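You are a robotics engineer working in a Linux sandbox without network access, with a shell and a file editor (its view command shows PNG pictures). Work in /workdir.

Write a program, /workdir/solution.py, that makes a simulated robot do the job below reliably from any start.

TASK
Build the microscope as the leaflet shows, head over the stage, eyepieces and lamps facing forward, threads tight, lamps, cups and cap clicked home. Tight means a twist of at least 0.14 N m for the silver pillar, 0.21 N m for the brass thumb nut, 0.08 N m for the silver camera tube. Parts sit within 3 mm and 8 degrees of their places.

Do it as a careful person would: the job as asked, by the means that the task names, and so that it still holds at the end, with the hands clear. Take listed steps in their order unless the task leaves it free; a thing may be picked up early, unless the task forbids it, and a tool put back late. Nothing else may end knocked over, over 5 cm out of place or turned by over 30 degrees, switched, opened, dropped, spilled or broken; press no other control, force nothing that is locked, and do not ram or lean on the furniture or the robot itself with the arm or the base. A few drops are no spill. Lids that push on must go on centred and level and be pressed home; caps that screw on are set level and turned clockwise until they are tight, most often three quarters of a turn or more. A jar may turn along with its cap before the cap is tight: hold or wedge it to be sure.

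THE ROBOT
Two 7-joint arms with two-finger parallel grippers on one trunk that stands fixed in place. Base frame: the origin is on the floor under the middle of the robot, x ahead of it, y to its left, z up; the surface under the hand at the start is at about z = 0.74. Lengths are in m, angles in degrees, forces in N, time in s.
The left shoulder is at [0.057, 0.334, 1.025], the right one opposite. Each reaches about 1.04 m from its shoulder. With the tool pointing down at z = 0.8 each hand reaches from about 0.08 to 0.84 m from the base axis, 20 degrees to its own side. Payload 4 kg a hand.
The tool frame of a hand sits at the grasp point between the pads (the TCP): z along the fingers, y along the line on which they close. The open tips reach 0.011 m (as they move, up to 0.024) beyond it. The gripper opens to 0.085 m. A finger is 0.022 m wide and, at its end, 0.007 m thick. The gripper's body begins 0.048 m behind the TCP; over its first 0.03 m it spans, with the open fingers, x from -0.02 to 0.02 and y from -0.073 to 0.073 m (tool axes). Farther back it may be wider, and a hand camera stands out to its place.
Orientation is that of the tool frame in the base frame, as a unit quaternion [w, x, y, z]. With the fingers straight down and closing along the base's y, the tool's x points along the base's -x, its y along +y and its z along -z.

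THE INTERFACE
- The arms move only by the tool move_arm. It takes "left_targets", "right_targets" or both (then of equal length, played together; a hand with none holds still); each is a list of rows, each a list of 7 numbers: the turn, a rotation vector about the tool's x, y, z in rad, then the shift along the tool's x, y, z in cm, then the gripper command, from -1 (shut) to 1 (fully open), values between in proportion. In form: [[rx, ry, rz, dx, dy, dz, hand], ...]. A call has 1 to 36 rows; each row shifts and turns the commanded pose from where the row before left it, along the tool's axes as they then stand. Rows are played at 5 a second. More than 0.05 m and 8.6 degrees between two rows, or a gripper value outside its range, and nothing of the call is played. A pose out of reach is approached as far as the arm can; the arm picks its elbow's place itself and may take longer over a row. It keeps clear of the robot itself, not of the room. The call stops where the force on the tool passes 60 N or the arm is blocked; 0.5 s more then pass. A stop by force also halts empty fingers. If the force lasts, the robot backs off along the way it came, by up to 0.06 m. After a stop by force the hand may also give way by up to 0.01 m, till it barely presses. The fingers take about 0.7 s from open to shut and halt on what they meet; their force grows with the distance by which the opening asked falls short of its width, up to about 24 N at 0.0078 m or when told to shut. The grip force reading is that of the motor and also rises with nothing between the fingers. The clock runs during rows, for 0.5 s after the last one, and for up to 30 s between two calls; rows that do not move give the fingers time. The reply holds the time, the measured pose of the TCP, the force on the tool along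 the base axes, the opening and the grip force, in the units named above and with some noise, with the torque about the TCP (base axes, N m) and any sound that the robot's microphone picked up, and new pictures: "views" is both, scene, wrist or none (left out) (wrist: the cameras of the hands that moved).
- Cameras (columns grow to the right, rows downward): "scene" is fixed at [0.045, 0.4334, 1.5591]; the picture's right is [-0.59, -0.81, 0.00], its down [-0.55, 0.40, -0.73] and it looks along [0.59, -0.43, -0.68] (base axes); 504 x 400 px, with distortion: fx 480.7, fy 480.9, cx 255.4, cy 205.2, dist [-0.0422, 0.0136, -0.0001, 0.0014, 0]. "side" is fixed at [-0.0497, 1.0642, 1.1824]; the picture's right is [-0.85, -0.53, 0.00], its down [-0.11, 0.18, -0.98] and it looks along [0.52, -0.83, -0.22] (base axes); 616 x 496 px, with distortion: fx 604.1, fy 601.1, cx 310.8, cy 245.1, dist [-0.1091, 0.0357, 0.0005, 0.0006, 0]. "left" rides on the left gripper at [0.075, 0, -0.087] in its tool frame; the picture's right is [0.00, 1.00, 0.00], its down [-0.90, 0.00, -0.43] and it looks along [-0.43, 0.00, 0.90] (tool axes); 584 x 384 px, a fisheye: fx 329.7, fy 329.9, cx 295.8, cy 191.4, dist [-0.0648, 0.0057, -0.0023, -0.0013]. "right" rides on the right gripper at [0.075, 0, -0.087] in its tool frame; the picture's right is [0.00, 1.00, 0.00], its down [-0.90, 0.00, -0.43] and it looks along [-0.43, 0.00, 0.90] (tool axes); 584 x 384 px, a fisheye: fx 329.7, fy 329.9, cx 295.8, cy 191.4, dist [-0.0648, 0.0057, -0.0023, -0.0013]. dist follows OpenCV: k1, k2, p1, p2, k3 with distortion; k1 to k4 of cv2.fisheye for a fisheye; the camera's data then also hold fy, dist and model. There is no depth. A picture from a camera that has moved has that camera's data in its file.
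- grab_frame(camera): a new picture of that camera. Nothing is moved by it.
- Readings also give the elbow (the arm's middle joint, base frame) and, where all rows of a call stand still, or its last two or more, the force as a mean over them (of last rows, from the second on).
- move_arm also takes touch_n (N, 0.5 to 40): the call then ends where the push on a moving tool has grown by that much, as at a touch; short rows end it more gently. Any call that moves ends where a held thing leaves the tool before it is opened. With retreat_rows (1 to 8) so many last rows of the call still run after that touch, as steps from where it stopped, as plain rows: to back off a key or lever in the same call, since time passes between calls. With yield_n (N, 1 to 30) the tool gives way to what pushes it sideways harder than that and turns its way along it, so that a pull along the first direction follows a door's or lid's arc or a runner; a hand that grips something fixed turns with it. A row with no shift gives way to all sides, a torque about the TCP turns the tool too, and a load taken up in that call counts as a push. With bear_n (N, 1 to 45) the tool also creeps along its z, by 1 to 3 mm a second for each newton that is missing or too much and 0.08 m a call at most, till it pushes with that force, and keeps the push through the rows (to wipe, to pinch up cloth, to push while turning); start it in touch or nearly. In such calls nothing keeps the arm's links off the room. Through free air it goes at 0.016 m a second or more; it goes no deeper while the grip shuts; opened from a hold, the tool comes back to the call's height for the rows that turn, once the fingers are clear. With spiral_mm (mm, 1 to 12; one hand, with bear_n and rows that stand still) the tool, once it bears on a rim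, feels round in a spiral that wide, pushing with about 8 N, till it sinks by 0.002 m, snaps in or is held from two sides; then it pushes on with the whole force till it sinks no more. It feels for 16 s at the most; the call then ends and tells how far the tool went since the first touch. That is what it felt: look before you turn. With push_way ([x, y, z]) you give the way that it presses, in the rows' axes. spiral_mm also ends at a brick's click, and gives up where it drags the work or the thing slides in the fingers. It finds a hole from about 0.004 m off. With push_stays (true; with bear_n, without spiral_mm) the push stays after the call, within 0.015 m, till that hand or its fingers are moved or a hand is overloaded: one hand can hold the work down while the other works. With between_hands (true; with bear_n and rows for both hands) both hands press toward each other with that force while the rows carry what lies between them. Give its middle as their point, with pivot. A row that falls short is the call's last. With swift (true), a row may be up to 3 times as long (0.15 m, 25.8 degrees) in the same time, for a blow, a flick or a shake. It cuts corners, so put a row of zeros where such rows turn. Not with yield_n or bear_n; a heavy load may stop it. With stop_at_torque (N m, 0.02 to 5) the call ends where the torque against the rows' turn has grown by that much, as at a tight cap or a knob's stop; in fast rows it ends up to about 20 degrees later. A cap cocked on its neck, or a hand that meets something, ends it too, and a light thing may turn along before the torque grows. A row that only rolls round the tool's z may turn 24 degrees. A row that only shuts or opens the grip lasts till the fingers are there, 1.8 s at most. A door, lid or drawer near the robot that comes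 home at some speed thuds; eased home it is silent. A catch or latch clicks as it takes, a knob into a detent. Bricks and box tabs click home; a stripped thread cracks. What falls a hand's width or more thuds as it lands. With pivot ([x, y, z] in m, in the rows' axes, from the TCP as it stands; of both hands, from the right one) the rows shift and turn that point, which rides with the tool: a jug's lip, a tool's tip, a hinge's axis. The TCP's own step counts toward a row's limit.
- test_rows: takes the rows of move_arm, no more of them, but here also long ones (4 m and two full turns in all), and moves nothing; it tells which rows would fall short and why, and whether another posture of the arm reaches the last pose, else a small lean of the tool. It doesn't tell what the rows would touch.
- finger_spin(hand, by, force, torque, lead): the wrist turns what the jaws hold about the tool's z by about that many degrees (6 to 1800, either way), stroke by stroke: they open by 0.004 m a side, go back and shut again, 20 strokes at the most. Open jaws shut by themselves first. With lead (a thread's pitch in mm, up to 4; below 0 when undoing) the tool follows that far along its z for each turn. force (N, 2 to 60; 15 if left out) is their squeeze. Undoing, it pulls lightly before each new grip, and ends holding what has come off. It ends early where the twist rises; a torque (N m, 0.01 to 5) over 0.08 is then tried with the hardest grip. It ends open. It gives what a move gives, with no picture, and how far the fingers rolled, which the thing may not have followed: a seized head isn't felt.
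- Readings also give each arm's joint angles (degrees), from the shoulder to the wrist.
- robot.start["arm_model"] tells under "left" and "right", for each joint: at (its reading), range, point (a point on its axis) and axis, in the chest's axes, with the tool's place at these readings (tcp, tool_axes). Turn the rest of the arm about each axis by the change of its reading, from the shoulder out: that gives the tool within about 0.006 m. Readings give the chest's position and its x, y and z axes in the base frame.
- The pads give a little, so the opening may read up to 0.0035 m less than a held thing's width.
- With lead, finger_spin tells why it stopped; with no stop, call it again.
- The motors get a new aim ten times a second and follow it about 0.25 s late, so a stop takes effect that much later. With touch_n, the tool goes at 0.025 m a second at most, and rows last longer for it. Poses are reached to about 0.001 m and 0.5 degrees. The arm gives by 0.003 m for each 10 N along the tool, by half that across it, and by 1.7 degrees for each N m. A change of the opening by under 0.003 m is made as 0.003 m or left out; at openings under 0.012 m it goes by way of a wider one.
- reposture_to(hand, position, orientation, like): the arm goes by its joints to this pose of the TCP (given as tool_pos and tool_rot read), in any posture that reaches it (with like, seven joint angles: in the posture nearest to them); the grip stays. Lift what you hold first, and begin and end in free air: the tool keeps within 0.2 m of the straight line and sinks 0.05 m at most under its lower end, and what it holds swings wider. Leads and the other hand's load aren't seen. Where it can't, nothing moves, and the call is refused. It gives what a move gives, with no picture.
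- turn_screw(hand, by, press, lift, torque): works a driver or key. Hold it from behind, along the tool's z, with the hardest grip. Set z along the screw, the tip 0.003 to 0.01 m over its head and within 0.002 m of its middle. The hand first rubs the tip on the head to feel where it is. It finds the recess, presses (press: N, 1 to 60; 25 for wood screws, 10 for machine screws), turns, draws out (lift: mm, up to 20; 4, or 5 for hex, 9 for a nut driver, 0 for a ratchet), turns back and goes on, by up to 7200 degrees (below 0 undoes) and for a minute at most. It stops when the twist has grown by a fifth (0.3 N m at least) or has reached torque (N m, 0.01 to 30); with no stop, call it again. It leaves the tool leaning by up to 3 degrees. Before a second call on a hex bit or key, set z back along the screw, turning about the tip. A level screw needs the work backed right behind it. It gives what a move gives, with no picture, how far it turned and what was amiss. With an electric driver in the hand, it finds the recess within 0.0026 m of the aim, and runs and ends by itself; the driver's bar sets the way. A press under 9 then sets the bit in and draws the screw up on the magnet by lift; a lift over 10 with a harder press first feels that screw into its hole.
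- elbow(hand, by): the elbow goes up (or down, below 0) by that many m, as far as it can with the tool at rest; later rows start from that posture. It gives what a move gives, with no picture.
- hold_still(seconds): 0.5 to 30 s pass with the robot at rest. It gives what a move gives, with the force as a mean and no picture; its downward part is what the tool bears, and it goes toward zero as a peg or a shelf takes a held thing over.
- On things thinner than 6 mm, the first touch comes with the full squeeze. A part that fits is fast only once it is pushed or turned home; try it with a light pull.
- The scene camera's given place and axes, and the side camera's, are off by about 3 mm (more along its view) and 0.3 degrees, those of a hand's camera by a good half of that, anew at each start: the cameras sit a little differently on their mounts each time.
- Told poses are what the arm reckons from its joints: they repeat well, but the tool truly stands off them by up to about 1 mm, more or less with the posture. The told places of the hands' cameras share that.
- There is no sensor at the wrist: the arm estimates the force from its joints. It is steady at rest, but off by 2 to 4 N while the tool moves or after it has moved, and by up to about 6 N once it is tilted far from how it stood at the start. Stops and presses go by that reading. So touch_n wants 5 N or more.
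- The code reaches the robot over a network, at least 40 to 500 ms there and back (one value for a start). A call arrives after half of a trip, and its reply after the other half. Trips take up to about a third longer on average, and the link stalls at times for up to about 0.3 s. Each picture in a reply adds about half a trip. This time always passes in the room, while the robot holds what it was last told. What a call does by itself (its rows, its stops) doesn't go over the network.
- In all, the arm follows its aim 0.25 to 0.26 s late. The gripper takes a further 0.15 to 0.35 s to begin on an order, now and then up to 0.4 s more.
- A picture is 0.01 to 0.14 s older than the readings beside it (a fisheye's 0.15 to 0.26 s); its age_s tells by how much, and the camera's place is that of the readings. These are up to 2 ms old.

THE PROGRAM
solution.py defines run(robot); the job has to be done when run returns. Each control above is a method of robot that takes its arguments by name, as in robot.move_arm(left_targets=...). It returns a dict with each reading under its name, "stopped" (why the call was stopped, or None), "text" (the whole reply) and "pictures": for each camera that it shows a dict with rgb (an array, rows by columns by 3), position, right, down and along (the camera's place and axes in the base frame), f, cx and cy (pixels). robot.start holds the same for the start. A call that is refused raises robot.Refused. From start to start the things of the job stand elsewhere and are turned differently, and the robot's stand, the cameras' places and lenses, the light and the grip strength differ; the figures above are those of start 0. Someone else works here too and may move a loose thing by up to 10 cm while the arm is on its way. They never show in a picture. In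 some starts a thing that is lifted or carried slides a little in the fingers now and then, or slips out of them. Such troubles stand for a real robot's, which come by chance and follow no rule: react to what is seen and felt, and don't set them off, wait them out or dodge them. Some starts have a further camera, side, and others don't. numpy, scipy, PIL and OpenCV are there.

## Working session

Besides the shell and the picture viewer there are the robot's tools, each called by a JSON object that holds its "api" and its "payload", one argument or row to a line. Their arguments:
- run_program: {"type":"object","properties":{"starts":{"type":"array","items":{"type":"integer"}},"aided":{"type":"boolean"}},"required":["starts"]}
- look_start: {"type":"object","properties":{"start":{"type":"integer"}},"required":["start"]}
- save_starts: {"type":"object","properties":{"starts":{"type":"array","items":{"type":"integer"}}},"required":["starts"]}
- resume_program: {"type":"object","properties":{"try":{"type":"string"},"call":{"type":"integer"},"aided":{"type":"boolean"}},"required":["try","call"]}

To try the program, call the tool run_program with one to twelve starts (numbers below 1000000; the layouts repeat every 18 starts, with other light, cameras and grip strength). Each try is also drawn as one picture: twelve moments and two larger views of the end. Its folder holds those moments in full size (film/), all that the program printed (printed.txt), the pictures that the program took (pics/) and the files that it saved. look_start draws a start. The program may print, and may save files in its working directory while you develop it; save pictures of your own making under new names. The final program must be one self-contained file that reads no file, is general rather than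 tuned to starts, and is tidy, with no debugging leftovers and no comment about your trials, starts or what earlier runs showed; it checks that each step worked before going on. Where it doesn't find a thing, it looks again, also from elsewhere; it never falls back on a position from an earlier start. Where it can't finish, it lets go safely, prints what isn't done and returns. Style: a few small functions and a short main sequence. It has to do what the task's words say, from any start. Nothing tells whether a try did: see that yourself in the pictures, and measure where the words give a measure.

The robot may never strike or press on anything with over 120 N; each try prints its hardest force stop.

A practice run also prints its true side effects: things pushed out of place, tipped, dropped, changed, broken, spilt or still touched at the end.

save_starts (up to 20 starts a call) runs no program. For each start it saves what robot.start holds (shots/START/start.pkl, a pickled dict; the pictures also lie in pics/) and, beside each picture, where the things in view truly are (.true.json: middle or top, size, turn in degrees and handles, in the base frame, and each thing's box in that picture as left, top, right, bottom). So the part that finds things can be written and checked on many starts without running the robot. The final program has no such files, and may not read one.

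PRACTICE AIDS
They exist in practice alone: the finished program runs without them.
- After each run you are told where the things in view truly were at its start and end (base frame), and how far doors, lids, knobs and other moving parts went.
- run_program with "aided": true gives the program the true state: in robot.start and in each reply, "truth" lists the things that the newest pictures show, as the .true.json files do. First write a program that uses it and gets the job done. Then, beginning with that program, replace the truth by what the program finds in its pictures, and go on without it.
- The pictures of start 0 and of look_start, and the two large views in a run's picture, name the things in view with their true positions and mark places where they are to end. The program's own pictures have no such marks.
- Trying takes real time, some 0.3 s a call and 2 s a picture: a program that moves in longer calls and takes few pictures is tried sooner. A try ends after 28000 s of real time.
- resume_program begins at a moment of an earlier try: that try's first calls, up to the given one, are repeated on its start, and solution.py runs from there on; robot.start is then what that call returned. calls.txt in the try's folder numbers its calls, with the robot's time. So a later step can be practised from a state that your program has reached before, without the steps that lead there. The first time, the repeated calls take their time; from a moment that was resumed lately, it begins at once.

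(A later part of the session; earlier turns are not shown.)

```bash
cd /workdir && ls && wc -l src/*.py && cat build.sh && diff -r src src_029 | head -400
```

```text
build.sh
cases.py
dev.py
e1.py
e10.py
e11.py
e12.py
e13.py
e2.py
e3.py
e4.py
e5.py
e6.py
e7.py
e8.py
e9.py
ed.py
fake.py
fitted.pkl
geo.py
lg.sh
lib0.py
lib1.py
meas.py
mk.sh
mont.py
old_geom.py
par.sh
pics
rs.py
runs
s2.py
sh.py
shots
sm.py
solution.py
src
src_026
src_027
src_028
src_029
st.py
start0
t1.py
t10.py
t11.py
t12.py
t13.py
t14.py
t15.py
t16.py
t17.py
t18.py
t19.py
t2.py
t20.py
t21.py
t22.py
t23.py
t24.py
t25.py
t26.py
t27.py
t3.py
t30.py
t31.py
t32.py
t33.py
t34.py
t35.py
t36.py
t37.py
t38.py
t39.py
t4.py
t40.py
t41.py
t42.py
t43.py
t44.py
t45.py
t46.py
t47.py
t48.py
t49.py
t5.py
t50.py
t51.py
t6.py
t7.py
t8.py
t9.py
v
vw.py
why.py
    64 src/0_dbg.py
   253 src/a_geom.py
   115 src/b_parts.py
   169 src/c_arm.py
   277 src/d_sight.py
   319 src/e_plan.py
   259 src/f_find.py
   636 src/g_job.py
  2092 total
#!/bin/bash
# build.sh [final]
cd /workdir
if [ "$1" = final ]; then cat src/[a-z]_*.py | grep -v '# DBG' > solution.py; else cat src/0_dbg.py src/[a-z]_*.py > solution.py; fi
python3 -c "import ast;ast.parse(open('/workdir/solution.py').read())" && wc -l solution.py
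diff -r src/b_parts.py src_029/b_parts.py
110,113d109
<     def foothold(self):
<         """Where on the table the part is: by its origin while it stands, else by its middle."""
<         return (self.middle() if self.tilt() > 30 else self.T[:3, 3])[:2]
< 
diff -r src/d_sight.py src_029/d_sight.py
179c179
<         self.origin = pose(*parts[0].foothold(), TABLE)
---
>         self.origin = pose(*(parts[0].middle() if self.gleam else parts[0].T[:3, 3])[:2], TABLE)
diff -r src/e_plan.py src_029/e_plan.py
80,84d79
< def crosswise(grips):
<     """The same grips with the hand rolled a quarter turn either way."""
<     return [Grip(grip.T @ pose(yaw=90 * side), grip.width, grip.cost) for grip in grips for side in BOTH]
< 
< 
97,98c92
<     + pinch((52, 0, 25), 70, 1, (-15, 0, 15), (0, 180), cost=5)
<     + crosswise(pinch((48, 0, 24.5), 47, 4, (90,), [s * turn for turn in range(45, 136, 15) for s in BOTH], cost=8)),
---
>     + pinch((52, 0, 25), 70, 1, (-15, 0, 15), (0, 180), cost=5),
112d105
< KNOB_TOPS, KNOB_BOTTOMS = (pinch((52, 0, 25), 70, -3.5, (tilt,), (0, 180), -tilt / 20) for tilt in (0, 180))
142,148c135,139
<     """Grips on a short, round fallen part: on its lower end, or on both ends to fetch it from far away."""
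<     length, turns = max(solid.high[2] for solid in SHAPES[part.kind]) / MM, level + np.arange(-45, 46, 15)
<     if part.kind in ROUND and length < 60:
<         for beyond in (2, 6):
<             yield from crosswise(pinch((0, 0, length / 2), length, beyond, (90,), turns, 4 / beyond))
<         if length < 20:
<             yield from (Grip(at(z=length, pitch=180) @ grip.T, grip.width, grip.cost) for grip in GRIPS[part.kind])
---
>     """Grips on both ends of a short fallen part, by which it can be fetched from far away."""
>     length = max(solid.high[2] for solid in SHAPES[part.kind]) / MM
>     for beyond, turn in itertools.product((2, 6), (-90, 90)) if part.kind in ROUND and length < 60 else ():
>         for grip in pinch((0, 0, length / 2), length, beyond, (90,), level + np.arange(-45, 46, 15), cost=4 / beyond):
>             yield Grip(grip.T @ pose(yaw=turn), grip.width, grip.cost)
diff -r src/f_find.py src_029/f_find.py
109,110c109
<     held = part.built_in and any(arm.steadies for arm in bench.arms)
<     firm = held or part.built_in and from_the_side
---
>     firm = part.built_in and (from_the_side or any(arm.steadies for arm in bench.arms))
122c121
<     if whole < (0.22 if root.built_in else 0.11) and not held:
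---
>     if whole < (0.22 if root.built_in else 0.11):
134,135c133,134
<     points = np.vstack([apply(solid.place, solid.edges(UP, 0.001)[:, :3]) for solid in SHAPES[kind]])
<     hull, middle, poses = ConvexHull(points), skin(SHAPES[kind], 0.002).mean(0), []
---
>     points = skin(SHAPES[kind], 0.002)
>     hull, poses = ConvexHull(points), []
140c139
<         corners = apply(T, points[hull.vertices] - middle)
---
>         corners = apply(T, points[hull.vertices] - points.mean(0))
212,213c211
<         doubt = 0.05 * (self.part.kind != "focus arm")  # small things that stand may seem to be upside down
<         tries = [(T, LEVEL, 0.1) for T in expected] + [(T, LEVEL, -doubt * (1 - T[2, 2])) for T in resting]
---
>         tries = [(T, LEVEL, 0.1) for T in expected] + [(T, LEVEL, -0.05 * (1 - T[2, 2])) for T in resting]
216c214
<             tries += [(self.improved(T, 120), ANY_WAY, -0.1 - doubt * (1 - T[2, 2])) for T in leaning]
---
>             tries += [(self.improved(T, 120), ANY_WAY, -0.1 - 0.05 * (1 - T[2, 2])) for T in leaning]
245c243
<                 nearby = part.foothold() + [[-0.05], [0.05]]
---
>                 middle = part.middle() if part.tilt() > 30 else part.T[:3, 3]
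248c246
<                 findings.append(near.ranking(expected, nearby, [guesses[0][1]])[0])
---
>                 findings.append(near.ranking(expected, middle[:2] + [[-0.05], [0.05]], [guesses[0][1]])[0])
diff -r src/g_job.py src_029/g_job.py
52,60d51
< def take_hold(plan, part):
<     close_in(plan, part)
<     plan.arm.set_opening(0.0)
<     dbg(f"   grasp w {plan.arm.width / MM:.1f} of {plan.grip.width / MM:.1f} F {plan.arm.force}")  # DBG
<     if not -0.008 < plan.arm.width - plan.grip.width < 0.003:
<         raise Trouble(f"the fingers did not close on the {part.kind} as they should")
<     plan.arm.held_width, part.in_doubt, part.misses = plan.arm.width, False, []
< 
< 
65c56,61
<         take_hold(plan, part)
---
>         close_in(plan, part)
>         plan.arm.set_opening(0.0)
>         dbg(f"   grasp w {plan.arm.width / MM:.1f} of {plan.grip.width / MM:.1f} F {plan.arm.force}")  # DBG
>         if not -0.008 < plan.arm.width - plan.grip.width < 0.003:
>             raise Trouble(f"the fingers did not close on the {part.kind} as they should")
>         plan.arm.held_width, part.in_doubt, part.misses = plan.arm.width, False, []
117c113
< def plan_aside(bench, part, grips, sequel, keep_clear, arms=None):
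---
> def plan_aside(bench, part, sequel, keep_clear):
119c115
<     plans = []
---
>     grips, plans = grips_for(part), []
123,126c119
<         while spots and len(plans) < 8:
<             plan = plan_grip(bench, part, grips, np.concatenate(spots), 0.025 * UP, arms)
<             if plan is None:
<                 break
---
>         while spots and len(plans) < 8 and (plan := plan_grip(bench, part, grips, np.concatenate(spots), 0.025 * UP)):
136,158d128
< def pass_across(bench, part):
<     """Has one hand hold up the focus arm that lies on its back, and the other take it from its top."""
<     aloft = np.array([pose(x, 0, 1.1, roll=90 * side) @ at(yaw=turn) @ at(-52, 0, -25)
<                       for x in (0.5, 0.58) for side in BOTH for turn in range(0, 360, 45)])
<     giving = grasp(bench, part, lambda: plan_grip(bench, part, KNOB_BOTTOMS, aloft))
<     if giving is None:
<         return None
<     giver, taker = giving.arm, bench.other(giving.arm)
<     lift(giving, part)
<     travel(bench, giver, giving.goal @ giving.grip.T)
<     giver.steadies, taker.opening = True, giving.grip.opening
<     taking = must(plan_grip(bench, part, KNOB_TOPS, arms=[taker]), "take over the focus arm")
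<     travel(bench, taker, part.T @ taking.grip.T @ pose(z=-BACK))
<     take_hold(taking, part)
<     part.put(taker.T @ inv(taking.grip.T), taker)
<     part.likely = free_spots(bench, part, np.eye(4), ())[:1]
<     release(giver)
<     taker.steadies = True
<     travel(bench, giver, giver.rest)
<     taker.steadies = False
<     return taking
< 
< 
162,166c132
<     if part.kind == "focus arm" and part.tilt() > 150:
<         plan = pass_across(bench, part)
<         plan = plan and must(plan_aside(bench, part, [plan.grip], sequel, keep_clear, [plan.arm]), "set it down")
<     elif plan := grasp(bench, part, lambda: plan_aside(bench, part, grips_for(part), sequel, keep_clear)):
<         lift(plan, part)
---
>     plan = grasp(bench, part, lambda: plan_aside(bench, part, sequel, keep_clear))
167a134
>         lift(plan, part)
353,354c320
<     for attempt, width in enumerate((4, 6, 4, 4)):
<         before = seat.short()
---
>     for width in (4, 6):
358,359d323
<         if attempt and seat.short() > before - 5:
<             break
575c539
<     for arm in sorted(bench.arms, key=lambda arm: bool(bench.riding(arm))):
---
>     for arm in bench.arms:
```

```bash
cd /workdir && cat src/0_dbg.py src/a_geom.py src/b_parts.py
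```

```text
import pickle, sys, time, traceback
DBG = dict(clock=0, looks=[], truth=None, why={})
def dbg(*a):
    with open('log.txt', 'a') as f: print(f"{DBG['clock']:.0f}", *a, file=f)
def dbg_reply(arm, r):
    DBG['clock'] = r['clock']; DBG['last'] = r
    extra = [l[:110] for l in r['text'].split('\n') if not l.startswith(('left_', 'right_', 'clock', 'chest', 'strokes', 'fingers rolled')) and 'joints allow' not in l and 'hardest press' not in l and 'stops so far' not in l and 'out of reach, approached as far as the arm can: row 1' not in l and not l.startswith('truth') and 'changed by as much' not in l and l.strip()]
    if extra: dbg('   !', arm.side[0], *extra)
DBG_NAMES={'microscope base':'base','black stage plate':'plate','stage clip':'clip','blue spacer sleeve':'sleeve','red thrust ring':'ring','focus arm':'focus arm','steel washer':'washer','microscope head':'head','green eyepiece camera':'camera','eyepiece':'eyepiece','spot lamp':'lamp','silver pillar':'pillar','brass thumb nut':'nut'}
def dbg_truth(bench, truth):
    for t in truth or []:
        kind = DBG_NAMES.get(t['name'])
        if not bench.all(kind): continue
        pts = part_patches(kind).reshape(-1, 3); mid = (pts.min(0) + pts.max(0)) / 2
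        part = min(bench.all(kind), key=lambda p: norm(apply(p.T, mid) - t['centre']))
        d = np.r_[(t['centre'] - apply(part.T, mid)) / MM, t.get('tilt', 0) - angle(part.T[:3, 2], UP), 0 if kind in ROUND else wrap(t['yaw'] - 90 - yaw_of(part.T))]
        d[2] += 3 * (kind == 'base')
        if (abs(d - getattr(part, 'dbg_d', 0)) > (2.5 if part.parent in bench.arms or part.built_in else 4)).any():
            part.dbg_d = d; dbg(f"   TRUTH[{len(DBG['looks'])}]", kind, 'held' if part.parent in bench.arms else 'in' if part.built_in else 'loose', d.round().astype(int))
def dbg_look(bench, arm, shot, truth):
    other = bench.other(arm); dbg_truth(bench, truth)
    DBG['looks'].append(dict(truth=truth, clock=DBG['clock'], side=arm.side, T=arm.T, q=arm.q, width=arm.width, mount=arm.mount, oT=other.T, oq=other.q, owidth=other.width, shot={k: v for k, v in shot.items() if k != 'rgb'},
        parts=[(p.kind, p.T, bench.parts.index(p.parent) if p.parent in bench.parts else getattr(p.parent, 'side', None), p.built_in) for p in bench.parts]))
    if len(DBG['looks']) % 3 == 0: pickle.dump(DBG['looks'], open('looks.pkl', 'wb'))
def dbg_save(bench):
    pickle.dump(DBG['looks'], open('looks.pkl', 'wb'))
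    r = bench.robot.grab_frame(camera='scene'); pickle.dump(r.get('truth'), open('end.pkl', 'wb')); dbg_truth(bench, r.get('truth'))
def dbg_off(A, B):
    D = inv(A) @ B
    return ' '.join(f'{v:.1f}' for v in D[:3, 3] / MM) + ' | ' + ' '.join(f'{v:.1f}' for v in np.degrees(turn_of(D)))
DBG_T0 = time.time()
def dbg_times(): return f"(wall {time.time() - DBG_T0:.0f} cpu {time.process_time():.0f})"
def dbg_way(bench, arm, legs, goal):
    scene, sets = bench.obstacles(arm), hand_patches(round(max(arm.width, arm.opening) / MM))
    for part in bench.riding(arm): sets = np.vstack([sets, apply(inv(arm.T) @ part.T, part_patches(part.kind))])
    poses = np.concatenate([arm.T[None], *legs, goal[None]]); _, j, s = (v[0] for v in arm.follow(arm.q, poses[None]))
    r, l = room_left(scene, poses, sets).min(1) / MM, link_room(scene, j) / MM
    return f"hand {r[0]:.0f}/{r.min():.0f}@{r.argmin()}/{r[-1]:.0f} link {l[0]:.0f}/{l.min():.0f}@{l.argmin()}/{l[-1]:.0f} strain {s.max():.1f}"
DROPS, SKEWS = 0, 0
def dbg_drop(arm, part):
    r = DBG.setdefault('rng', np.random.default_rng(int(abs(sum(arm.robot.start['left_tool_pos'])) * 1e4) + int(DBG['clock'] * 10)))
    if getattr(part, 'dbg_dropped', 0): return
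    part.dbg_dropped, u = 1, r.uniform()
    if u < DROPS:
        DBG['drop'] = [arm.side, int(r.integers(3, 11))]; dbg('DROP', part.kind, 'after rows', DBG['drop'][1])
    elif u < DROPS + SKEWS:
        d = np.array([r.choice([-1, 1]) * r.uniform(1, 2.2), r.uniform(-1, 1), 0]); dbg('SKEW', part.kind, d.round(1))
        part.put(shifted(part.T, (d[0] * np.cross(arm.T[:3, 1], UP) + d[1] * arm.T[:3, 1]) * MM), arm)
def dbg_rows(arm, rows):
    if DBG.get('drop') and DBG['drop'][0] == arm.side:
        k = DBG['drop'][1]; DBG['drop'][1] -= len(rows)
        if k < len(rows):
            DBG['drop'] = None; rows += [[0.0] * 6 + [-1.0] for _ in range(max(k + 9 - len(rows), 4))]
            for row in rows[k:k + 4]: row[6] = min(2 * (arm.width + 0.012) / OPEN - 1, 1.0)
def dbg_step(bench, seats, seat):
    if not DROPS: return False
    try: insist(bench, build_in, seats, seat)
    except Trouble:
        dbg('LOST', seat.part.kind); seat.part.in_doubt = False
        if seat.part.kind in ('pillar', 'sleeve', 'ring', 'focus arm', 'nut', 'head'): raise
        with contextlib.suppress(Trouble): empty_hands(bench)
    return True
def dbg_pose(tag, part, rating, T):
    dbg(f"   {tag}[{len(DBG['looks']) - 1}] {part.kind} {rating:.2f} {(T[:3, 3] / MM).round()} tilt {angle(T[:3, 2], UP):.0f} ({DBG['why'].get(T.tobytes())})")
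"""Builds the microscope of the leaflet with two arms and their hand cameras.

Every part is a small model made of cylinders and boxes. The same models serve to find the parts in
the pictures, to choose grips and ways that touch nothing, and to check each step afterwards.
"""
import collections
import contextlib
import copy
import functools
import itertools
from dataclasses import dataclass, field

import cv2
import numpy as np
from scipy.spatial import ConvexHull
from scipy.spatial.transform import Rotation

MM = 0.001
UP = np.array([0.0, 0.0, 1.0])
TABLE = 0.74


class Trouble(Exception):
    """An action did not work out as it should."""


# ---------------------------------------------------------------- poses (4 x 4 matrices)

def pose(x=0.0, y=0.0, z=0.0, yaw=0.0, pitch=0.0, roll=0.0):
    T = np.eye(4)
    T[:3, :3] = Rotation.from_euler("ZYX", [yaw, pitch, roll], degrees=True).as_matrix()
    T[:3, 3] = x, y, z
    return T


def at(x=0.0, y=0.0, z=0.0, yaw=0.0, pitch=0.0, roll=0.0):
    """A pose given in mm."""
    return pose(x * MM, y * MM, z * MM, yaw, pitch, roll)


def nudge(v):
    """The pose for a shift v[:3] and a rotation vector v[3:]."""
    T = np.eye(4)
    T[:3, :3] = Rotation.from_rotvec(v[3:]).as_matrix()
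    T[:3, 3] = v[:3]
    return T


def turn_of(T):
    return Rotation.from_matrix(T[..., :3, :3]).as_rotvec()


def inv(T):
    return np.linalg.inv(T)


def apply(T, points):
    return np.asarray(points) @ T[:3, :3].T + T[:3, 3]


def shifted(T, by):
    T = T.copy()
    T[..., :3, 3] += by
    return T


def norm(v):
    return np.linalg.norm(v, axis=-1)


def dot(u, v):
    return (u * v).sum(-1)


def unit(v):
    return v / (norm(v)[..., None] + 1e-12)


def wrap(degrees):
    return (degrees + 180.0) % 360.0 - 180.0


def yaw_of(T):
    return float(np.degrees(np.arctan2(T[1, 0], T[0, 0])))


def angle(u, v, about=None):
    """The angle from u to v in degrees, with a sign if an axis is given."""
    across = np.cross(u, v)
    return np.degrees(np.arctan2(norm(across) if about is None else dot(across, about), dot(u, v)))


def gap(A, B):
    return norm(A[..., :3, 3] - B[..., :3, 3])


# ---------------------------------------------------------------- solids

class Round:
    """A cylinder or cone about z from z0 to z1, perhaps with a bore; sizes in mm."""

    def __init__(self, colour, z0, z1, r0, r1=None, bore=0.0, place=np.eye(4)):
        self.colour, self.place = colour, place
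        self.z0, self.z1, self.bore = z0 * MM, z1 * MM, bore * MM
        self.r0, self.r1 = r0 * MM, (r0 if r1 is None else r1) * MM
        self.slope = (self.r1 - self.r0) / (self.z1 - self.z0)
        r = max(self.r0, self.r1)
        self.low, self.high = np.array([-r, -r, self.z0]), np.array([r, r, self.z1])

    def hit(self, eye, rays):
        """How far each ray goes until it meets the solid, and the normal there (shortened in the dim bore)."""
        depths = []
        for r, k in ((self.r0, self.slope), (self.bore or np.nan, 0.0)):
            s, ds = r + k * (eye[2] - self.z0), k * rays[:, 2]
            a = rays[:, 0] ** 2 + rays[:, 1] ** 2 - ds ** 2
            b = rays[:, :2] @ eye[:2] - s * ds
            root = np.sqrt(b * b - a * (eye[:2] @ eye[:2] - s * s))
            for t in ((-b - root) / a, (-b + root) / a):
                z = eye[2] + t * rays[:, 2]
                depths.append(np.where((z >= self.z0) & (z <= self.z1) & (t > 0), t, np.inf))
        for z, r in ((self.z0, self.r0), (self.z1, self.r1)):
            t = (z - eye[2]) / rays[:, 2]
            out = np.hypot(eye[0] + t * rays[:, 0], eye[1] + t * rays[:, 1])
            depths.append(np.where((out <= r) & (out >= self.bore) & (t > 0), t, np.inf))
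        depth, face = np.min(depths, 0), np.argmin(depths, 0)
        outward = unit((eye + depth[:, None] * rays) * [1, 1, 0])
        normal = outward * np.array([1, 1, -1, -1, 0, 0])[face, None]
        normal[:, 2] = np.array([-self.slope, -self.slope, 0, 0, -1, 1])[face]
        return depth, unit(normal) * np.array([1, 1, 0.5, 0.5, 1, 1])[face, None]

    def edges(self, eye, step):
        """Points on the rims and on the outline as seen from the eye, with their tangents."""
        found = []
        for z, r in ((self.z0, self.r0), (self.z1, self.r1), (self.z0, self.bore), (self.z1, self.bore)):
            if r > 0:
                a = np.linspace(0, 2 * np.pi, max(12, int(2 * np.pi * r / step)), endpoint=False)
                found.append(np.c_[r * np.cos(a), r * np.sin(a), 0 * a + z, -np.sin(a), np.cos(a), 0 * a])
        c = (self.r0 + self.slope * (eye[2] - self.z0)) / (np.hypot(eye[0], eye[1]) + 1e-9)
        if abs(c) < 1:
            for a in np.arctan2(eye[1], eye[0]) + np.array([-1, 1]) * np.arccos(c):
                ends = np.outer([self.r0, self.r1], [np.cos(a), np.sin(a), 0]) + np.outer([self.z0, self.z1], UP)
                found.append(line(*ends, step))
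        return np.vstack(found)

    def distance(self, p):
        """How far points are from the solid, a narrow bore counted as filled."""
        r = np.hypot(p[..., 0], p[..., 1])
        out = np.maximum(r - self.high[0], self.bore - r if self.bore > 0.02 else -1.0)
        return outside(np.stack([out, np.maximum(self.z0 - p[..., 2], p[..., 2] - self.z1)], -1))


class Box:
    """A box between the given bounds, in mm."""

    def __init__(self, colour, xs, ys, zs, place=np.eye(4)):
        self.colour, self.place = colour, place
        self.low, self.high = np.sort(np.array([xs, ys, zs], float)).T * MM

    def hit(self, eye, rays):
        a, b = (self.low - eye) / rays, (self.high - eye) / rays
        enter, leave = np.minimum(a, b), np.maximum(a, b).min(1)
        t = enter.max(1)
        return np.where((t < leave) & (t > 0), t, np.inf), -np.sign(rays) * np.eye(3)[enter.argmax(1)]

    def edges(self, eye, step):
        found = []
        for corner in np.array(list(np.ndindex(2, 2, 2))):
            start = np.where(corner, self.high, self.low)
            found += [line(start, np.where(np.arange(3) == axis, self.high, start), step)
                      for axis in np.flatnonzero(corner == 0)]
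        return np.vstack(found)

    def distance(self, p):
        return outside(np.maximum(self.low - p, p - self.high))


def outside(excess):
    return norm(np.maximum(excess, 0)) + np.minimum(excess.max(-1), 0)


def line(a, b, step):
    n = max(1, int(norm(b - a) / step))
    return np.c_[a + np.outer((np.arange(n) + 0.5) / n, b - a), np.tile(unit(b - a), (n, 1))]


def placed(solids, T):
    """A scene: solids, each with its pose in the robot's base frame."""
    return [(solid, T @ solid.place) for solid in solids]


def ball(solid, T):
    return apply(T, (solid.low + solid.high) / 2), norm(solid.high - solid.low) / 2


def cast(scene, eye, rays):
    """For each ray the depth, the index of the solid that it meets (-1 for none) and the normal there."""
    depth, which, normal = np.full(len(rays), np.inf), np.full(len(rays), -1), np.zeros((len(rays), 3))
    with np.errstate(all="ignore"):
        for k, (solid, T) in enumerate(scene):
            centre, radius = ball(solid, T)
            offset = centre - eye
            near = np.flatnonzero(offset @ offset - np.maximum(rays @ offset, 0) ** 2 < radius ** 2)
            if len(near):
                t, n = solid.hit((eye - T[:3, 3]) @ T[:3, :3], rays[near] @ T[:3, :3])
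                nearer = t < depth[near]
                near = near[nearer]
                depth[near], which[near], normal[near] = t[nearer], k, n[nearer] @ T[:3, :3].T
    return depth, which, normal


def clearance(scene, points, radii=0.0, enough=0.03):
    """For each set of points (sets x points x 3) its distance from the scene, up to `enough`."""
    radii = np.broadcast_to(radii, points.shape[1])
    least = np.full(len(points), enough)
    middle = points.mean(1)
    spread = (norm(points - middle[:, None]) + radii).max(1)
    low, high = middle.min(0) - spread.max() - enough, middle.max(0) + spread.max() + enough
    for solid, T in scene:
        centre, radius = ball(solid, T)
        if outside(np.maximum(low - centre, centre - high)) > radius:
            continue
        back = inv(T)
        near = np.flatnonzero(solid.distance(apply(back, middle)) - spread < least)
        if len(near):
            least[near] = np.minimum(least[near], (solid.distance(apply(back, points[near])) - radii).min(1))
    return least


def skin(solids, step=0.008):
    """Points all over the surfaces of solids."""
    found = []
    for solid in solids:
        axes = [np.linspace(a, b, int((b - a) / step) + 2) for a, b in zip(solid.low, solid.high)]
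        grid = np.stack(np.meshgrid(*axes), -1).reshape(-1, 3)
        points = np.vstack([solid.edges(UP, step)[:, :3], grid[abs(solid.distance(grid) + step / 3) < step / 2]])
        found.append(apply(solid.place, points))
    points = np.vstack(found)
    return points[np.unique(np.round(points / (0.6 * step)), axis=0, return_index=True)[1]]


def patches(points):
    """Sorts points into sets of 24 near neighbours."""
    if len(points) <= 24:
        return np.resize(points, (1, 24, 3))
    points = points[np.argsort(points[:, np.ptp(points, axis=0).argmax()])]
    half = 24 * ((len(points) + 23) // 48)
    return np.vstack([patches(points[:half]), patches(points[half:])])


def room_left(scene, poses, sets):
    """How far each set of points stays from the scene when it rides with each of the poses."""
    points = sets.reshape(-1, 3) @ poses[:, :3, :3].swapaxes(1, 2) + poses[:, None, :3, 3]
    return clearance(scene, points.reshape(-1, *sets.shape[1:])).reshape(len(poses), -1)


# ---------------------------------------------------------------- the things (mm; x is forward, z up)

# Colours as they compare with the table top; the last figure tells how much a surface shines.
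GREY, WHITE, PAPER = (1.0, 1.0, 1.0, 0), (1.58, 1.52, 1.43, 0), (2.2, 2.1, 1.95, 0)
BLACK, RUBBER, LENS = (0.41, 0.4, 0.4, 0), (0.66, 0.65, 0.67, 0), (0.23, 0.31, 0.41, 0)
WOOD, RED = (1.08, 0.8, 0.53, 0), (1.44, 0.53, 0.42, 0)
BLUE, GREEN = (0.43, 0.7, 1.15, 0), (0.56, 0.98, 0.73, 0)
STEEL, BRASS = (1.0, 0.97, 0.93, 1), (1.0, 0.75, 0.23, 1)
UNKNOWN = (np.nan,) * 4

BOTH = (-1, 1)
LAMP_HEAD = at(12.7, 0, 84.6, pitch=-54.3)
OVER_THE_STAGE = at(40, 0, 101)  # the head, as seen from the base
EYE_TUBES = [at(35, 32 * side, 147, pitch=35) for side in BOTH]

SHAPES = {
    "base": [Box(WHITE, (-115, 115), (-90, 90), (6, 22)), Round(WHITE, 22, 30, 21, place=at(-75)),
             Round(STEEL, 30, 43, 4.5, place=at(-75)), Round(BLACK, 22, 24, 34, bore=29.6, place=at(40)),
             *[Round(BLACK, 22, 22.2, 6, place=at(0, 66 * side)) for side in BOTH],
             *[Round(BLACK, 22, 22.2, 5.25, place=at(-8, 20 * side)) for side in BOTH]],
    "tray": [Box(WOOD, (-115, 35), (-115, 115), (0, 8)), Box(WOOD, (-108, -82), (-110, 110), (8, 24)),
             *[Box(WOOD, (-r, r), (y - r, y + r), (8, 16)) for y, r in ((-75, 18), (0, 12.5), (70, 10.5))]],
    "foot": [Round(WOOD, 0, 8, 32), Round(WOOD, 8, 16, 4)],
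    "leaflet": [Box(PAPER, (0, 3), (-210, 210), (0, 90), place=at(pitch=30)),
                Box(UNKNOWN, (0, 3), (-210, 210), (90, 297), place=at(pitch=30)),
                Box(UNKNOWN, (45, 148), (-208, 208), (0, 75))],
    "plate": [Round(BLACK, 0, 6, 29)],
    "clip": [Round(STEEL, -13, 0, 2.5), Round(STEEL, 0, 15.3, 4.8), Round(STEEL, 15.3, 22, 6.4),
             Box(STEEL, (4, 46), (-4, 4), (5.6, 6.6))],
    "pillar": [Round(STEEL, 0, 148, 12.5), Round(STEEL, 148, 178, 4)],
    "lamp": [Round(STEEL, -10, 0, 3), Round(BLACK, 0, 26, 11), Round(BLACK, 26, 32.5, 11, 3.3),
             Round(STEEL, 32.5, 75, 3), Round(BLACK, -16.5, 0, 8.8, place=LAMP_HEAD),
             Round(BLACK, 0, 5.7, 8.8, 5, place=LAMP_HEAD)],
    "sleeve": [Round(BLUE, 0, 95, 17, bore=12.9), Round(BLACK, 1, 2, 12.4)],
    "ring": [Round(RED, 0, 4, 20, bore=12.9)],
    "focus arm": [Round(WHITE, 0, 50, 22, bore=12.8), Box(WHITE, (15, 72), (-18.5, 18.5), (1, 48)),
                  Box(WHITE, (72, 83), (-12, 12), (2, 20)), Round(WHITE, 0, 22, 34.5, bore=26, place=at(115)),
                  *[Round(BLACK, 18.5, 35, 15, place=at(52, 0, 25, roll=90 * side)) for side in BOTH]],
    "washer": [Round(STEEL, 0, 3, 17, bore=4.3)],
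    "nut": [Round(BRASS, 0, 3, 9), Round(BRASS, 3, 14, 15.8, bore=4)],
    "cap": [Round(BLACK, 0, 13, 7.9), Round(BLACK, 13, 16, 7.9, 5)],
    "head": [Round(BLACK, 0, 50, 24), Round(WHITE, 50, 90, 31), Box(WHITE, (-28, 28), (-48, 48), (90, 118)),
             Round(STEEL, 118, 126, 11, place=at(-11)),
             *[Round(BLACK, -44, 0, 15, bore=11.8, place=mouth) for mouth in EYE_TUBES]],
    "tube": [Round(STEEL, 0, 48, 14.5, bore=11.8), Round(BLACK, 1, 2, 11.8)],
    "camera": [Round(STEEL, 0, 19, 11.3), Round(GREEN, 19, 23, 14, 21.8), Round(GREEN, 23, 52, 21.8),
               Round(BLACK, 52, 52.2, 17)],
    "eyepiece": [Round(STEEL, 0, 20, 11.5), Round(BLACK, 20, 35, 14.3), Round(WHITE, 35, 37, 14.4),
                 Round(BLACK, 37, 44, 14.3), Round(BLACK, 44, 50, 13), Round(LENS, 50, 50.2, 9)],
    "cup": [Round(RUBBER, 0, 9.5, 16.3, bore=13.3), Round(RUBBER, 9.5, 15.7, 17.5, 18.7, bore=14)],
}
ON_TRAY = [("plate", at(0, -75, 16)), ("ring", at(0, 0, 16)), ("washer", at(0, 70, 16)),
           ("clip", at(-95, -90, 24)), ("clip", at(-95, -40, 24)),
           ("lamp", at(-95, 20, 24)), ("lamp", at(-95, 80, 24))]


def finger_reach(width):
    """How far the finger tips stand beyond the TCP at an opening."""
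    return 0.0245 - 0.0575 + np.sqrt(0.0575 ** 2 - (width / 2 - 0.0057) ** 2)


def hand_shape(width):
    """The gripper at an opening, in the tool frame."""
    inner, tip = width / 2 / MM, finger_reach(width) / MM
    solids = [Box(UNKNOWN, (-19, 19), (-16, 16), (-70, -48)), Box(UNKNOWN, (-32, 32), (-40, 40), (-140, -72)),
              Box(UNKNOWN, (62, 100), (-24, 24), (-130, -89)), Box(UNKNOWN, (-62, -30), (-22, 22), (-150, -88)),
              Box(UNKNOWN, (30, 84), (-46, 46), (-190, -140)), Round(UNKNOWN, -200, -140, 47)]
    for s in BOTH:
        lean = np.degrees(np.arcsin((inner - 5.7) / 57.5))
        solids += [Box(UNKNOWN, (-11, 11), (s * inner, s * (inner + 7.5)), (tip - 38, tip)),
                   Box(UNKNOWN, (-8, 8), (s * (inner + 7), s * (inner + 15)), (tip - 38, tip - 12)),
                   Box(UNKNOWN, (-14, 14), (s * (inner + 1), s * (inner + 32)), (tip - 58, tip - 39)),
                   Box(UNKNOWN, (-15, 15), (-6, 6), (0, 58), place=at(0, s * 13.2, -77.8, roll=-s * lean)),
                   Box(UNKNOWN, (-12, 12), (s * (inner + 14), s * (inner / 5 + 64)), (-92, tip - 56))]
    return solids


class Part:
    """A thing whose pose is kept relative to what bears it: another part, a hand, or the table (None)."""

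    def __init__(self, kind, T, parent=None):
        self.kind, self.built_in, self.in_doubt = kind, False, False
        self.trail = []  # places on the table over which it may have slipped from the hand
        self.likely = []  # poses in which it may have come to rest if it slipped from the hand
        self.bad_spots = []  # where it could not be set down
        self.misses = []  # where it seemed to be, but could not be gripped
        self.put(T, parent)

    @property
    def T(self):
        return self.place if self.parent is None else self.parent.T @ self.place

    def put(self, T, parent):
        self.parent, self.place = parent, T if parent is None else inv(parent.T) @ T

    def rides_on(self, other):
        return self is other or self.parent is other or isinstance(self.parent, Part) and self.parent.rides_on(other)

    def root(self):
        return self.parent.root() if isinstance(self.parent, Part) else self

    def tilt(self):
        return angle(self.T[:3, 2], UP)

    def middle(self):
        return apply(self.T, part_patches(self.kind).mean((0, 1)))

    def foothold(self):
        """Where on the table the part is: by its origin while it stands, else by its middle."""
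        return (self.middle() if self.tilt() > 30 else self.T[:3, 3])[:2]

    def scene(self):
        return placed(SHAPES[self.kind], self.T)
```

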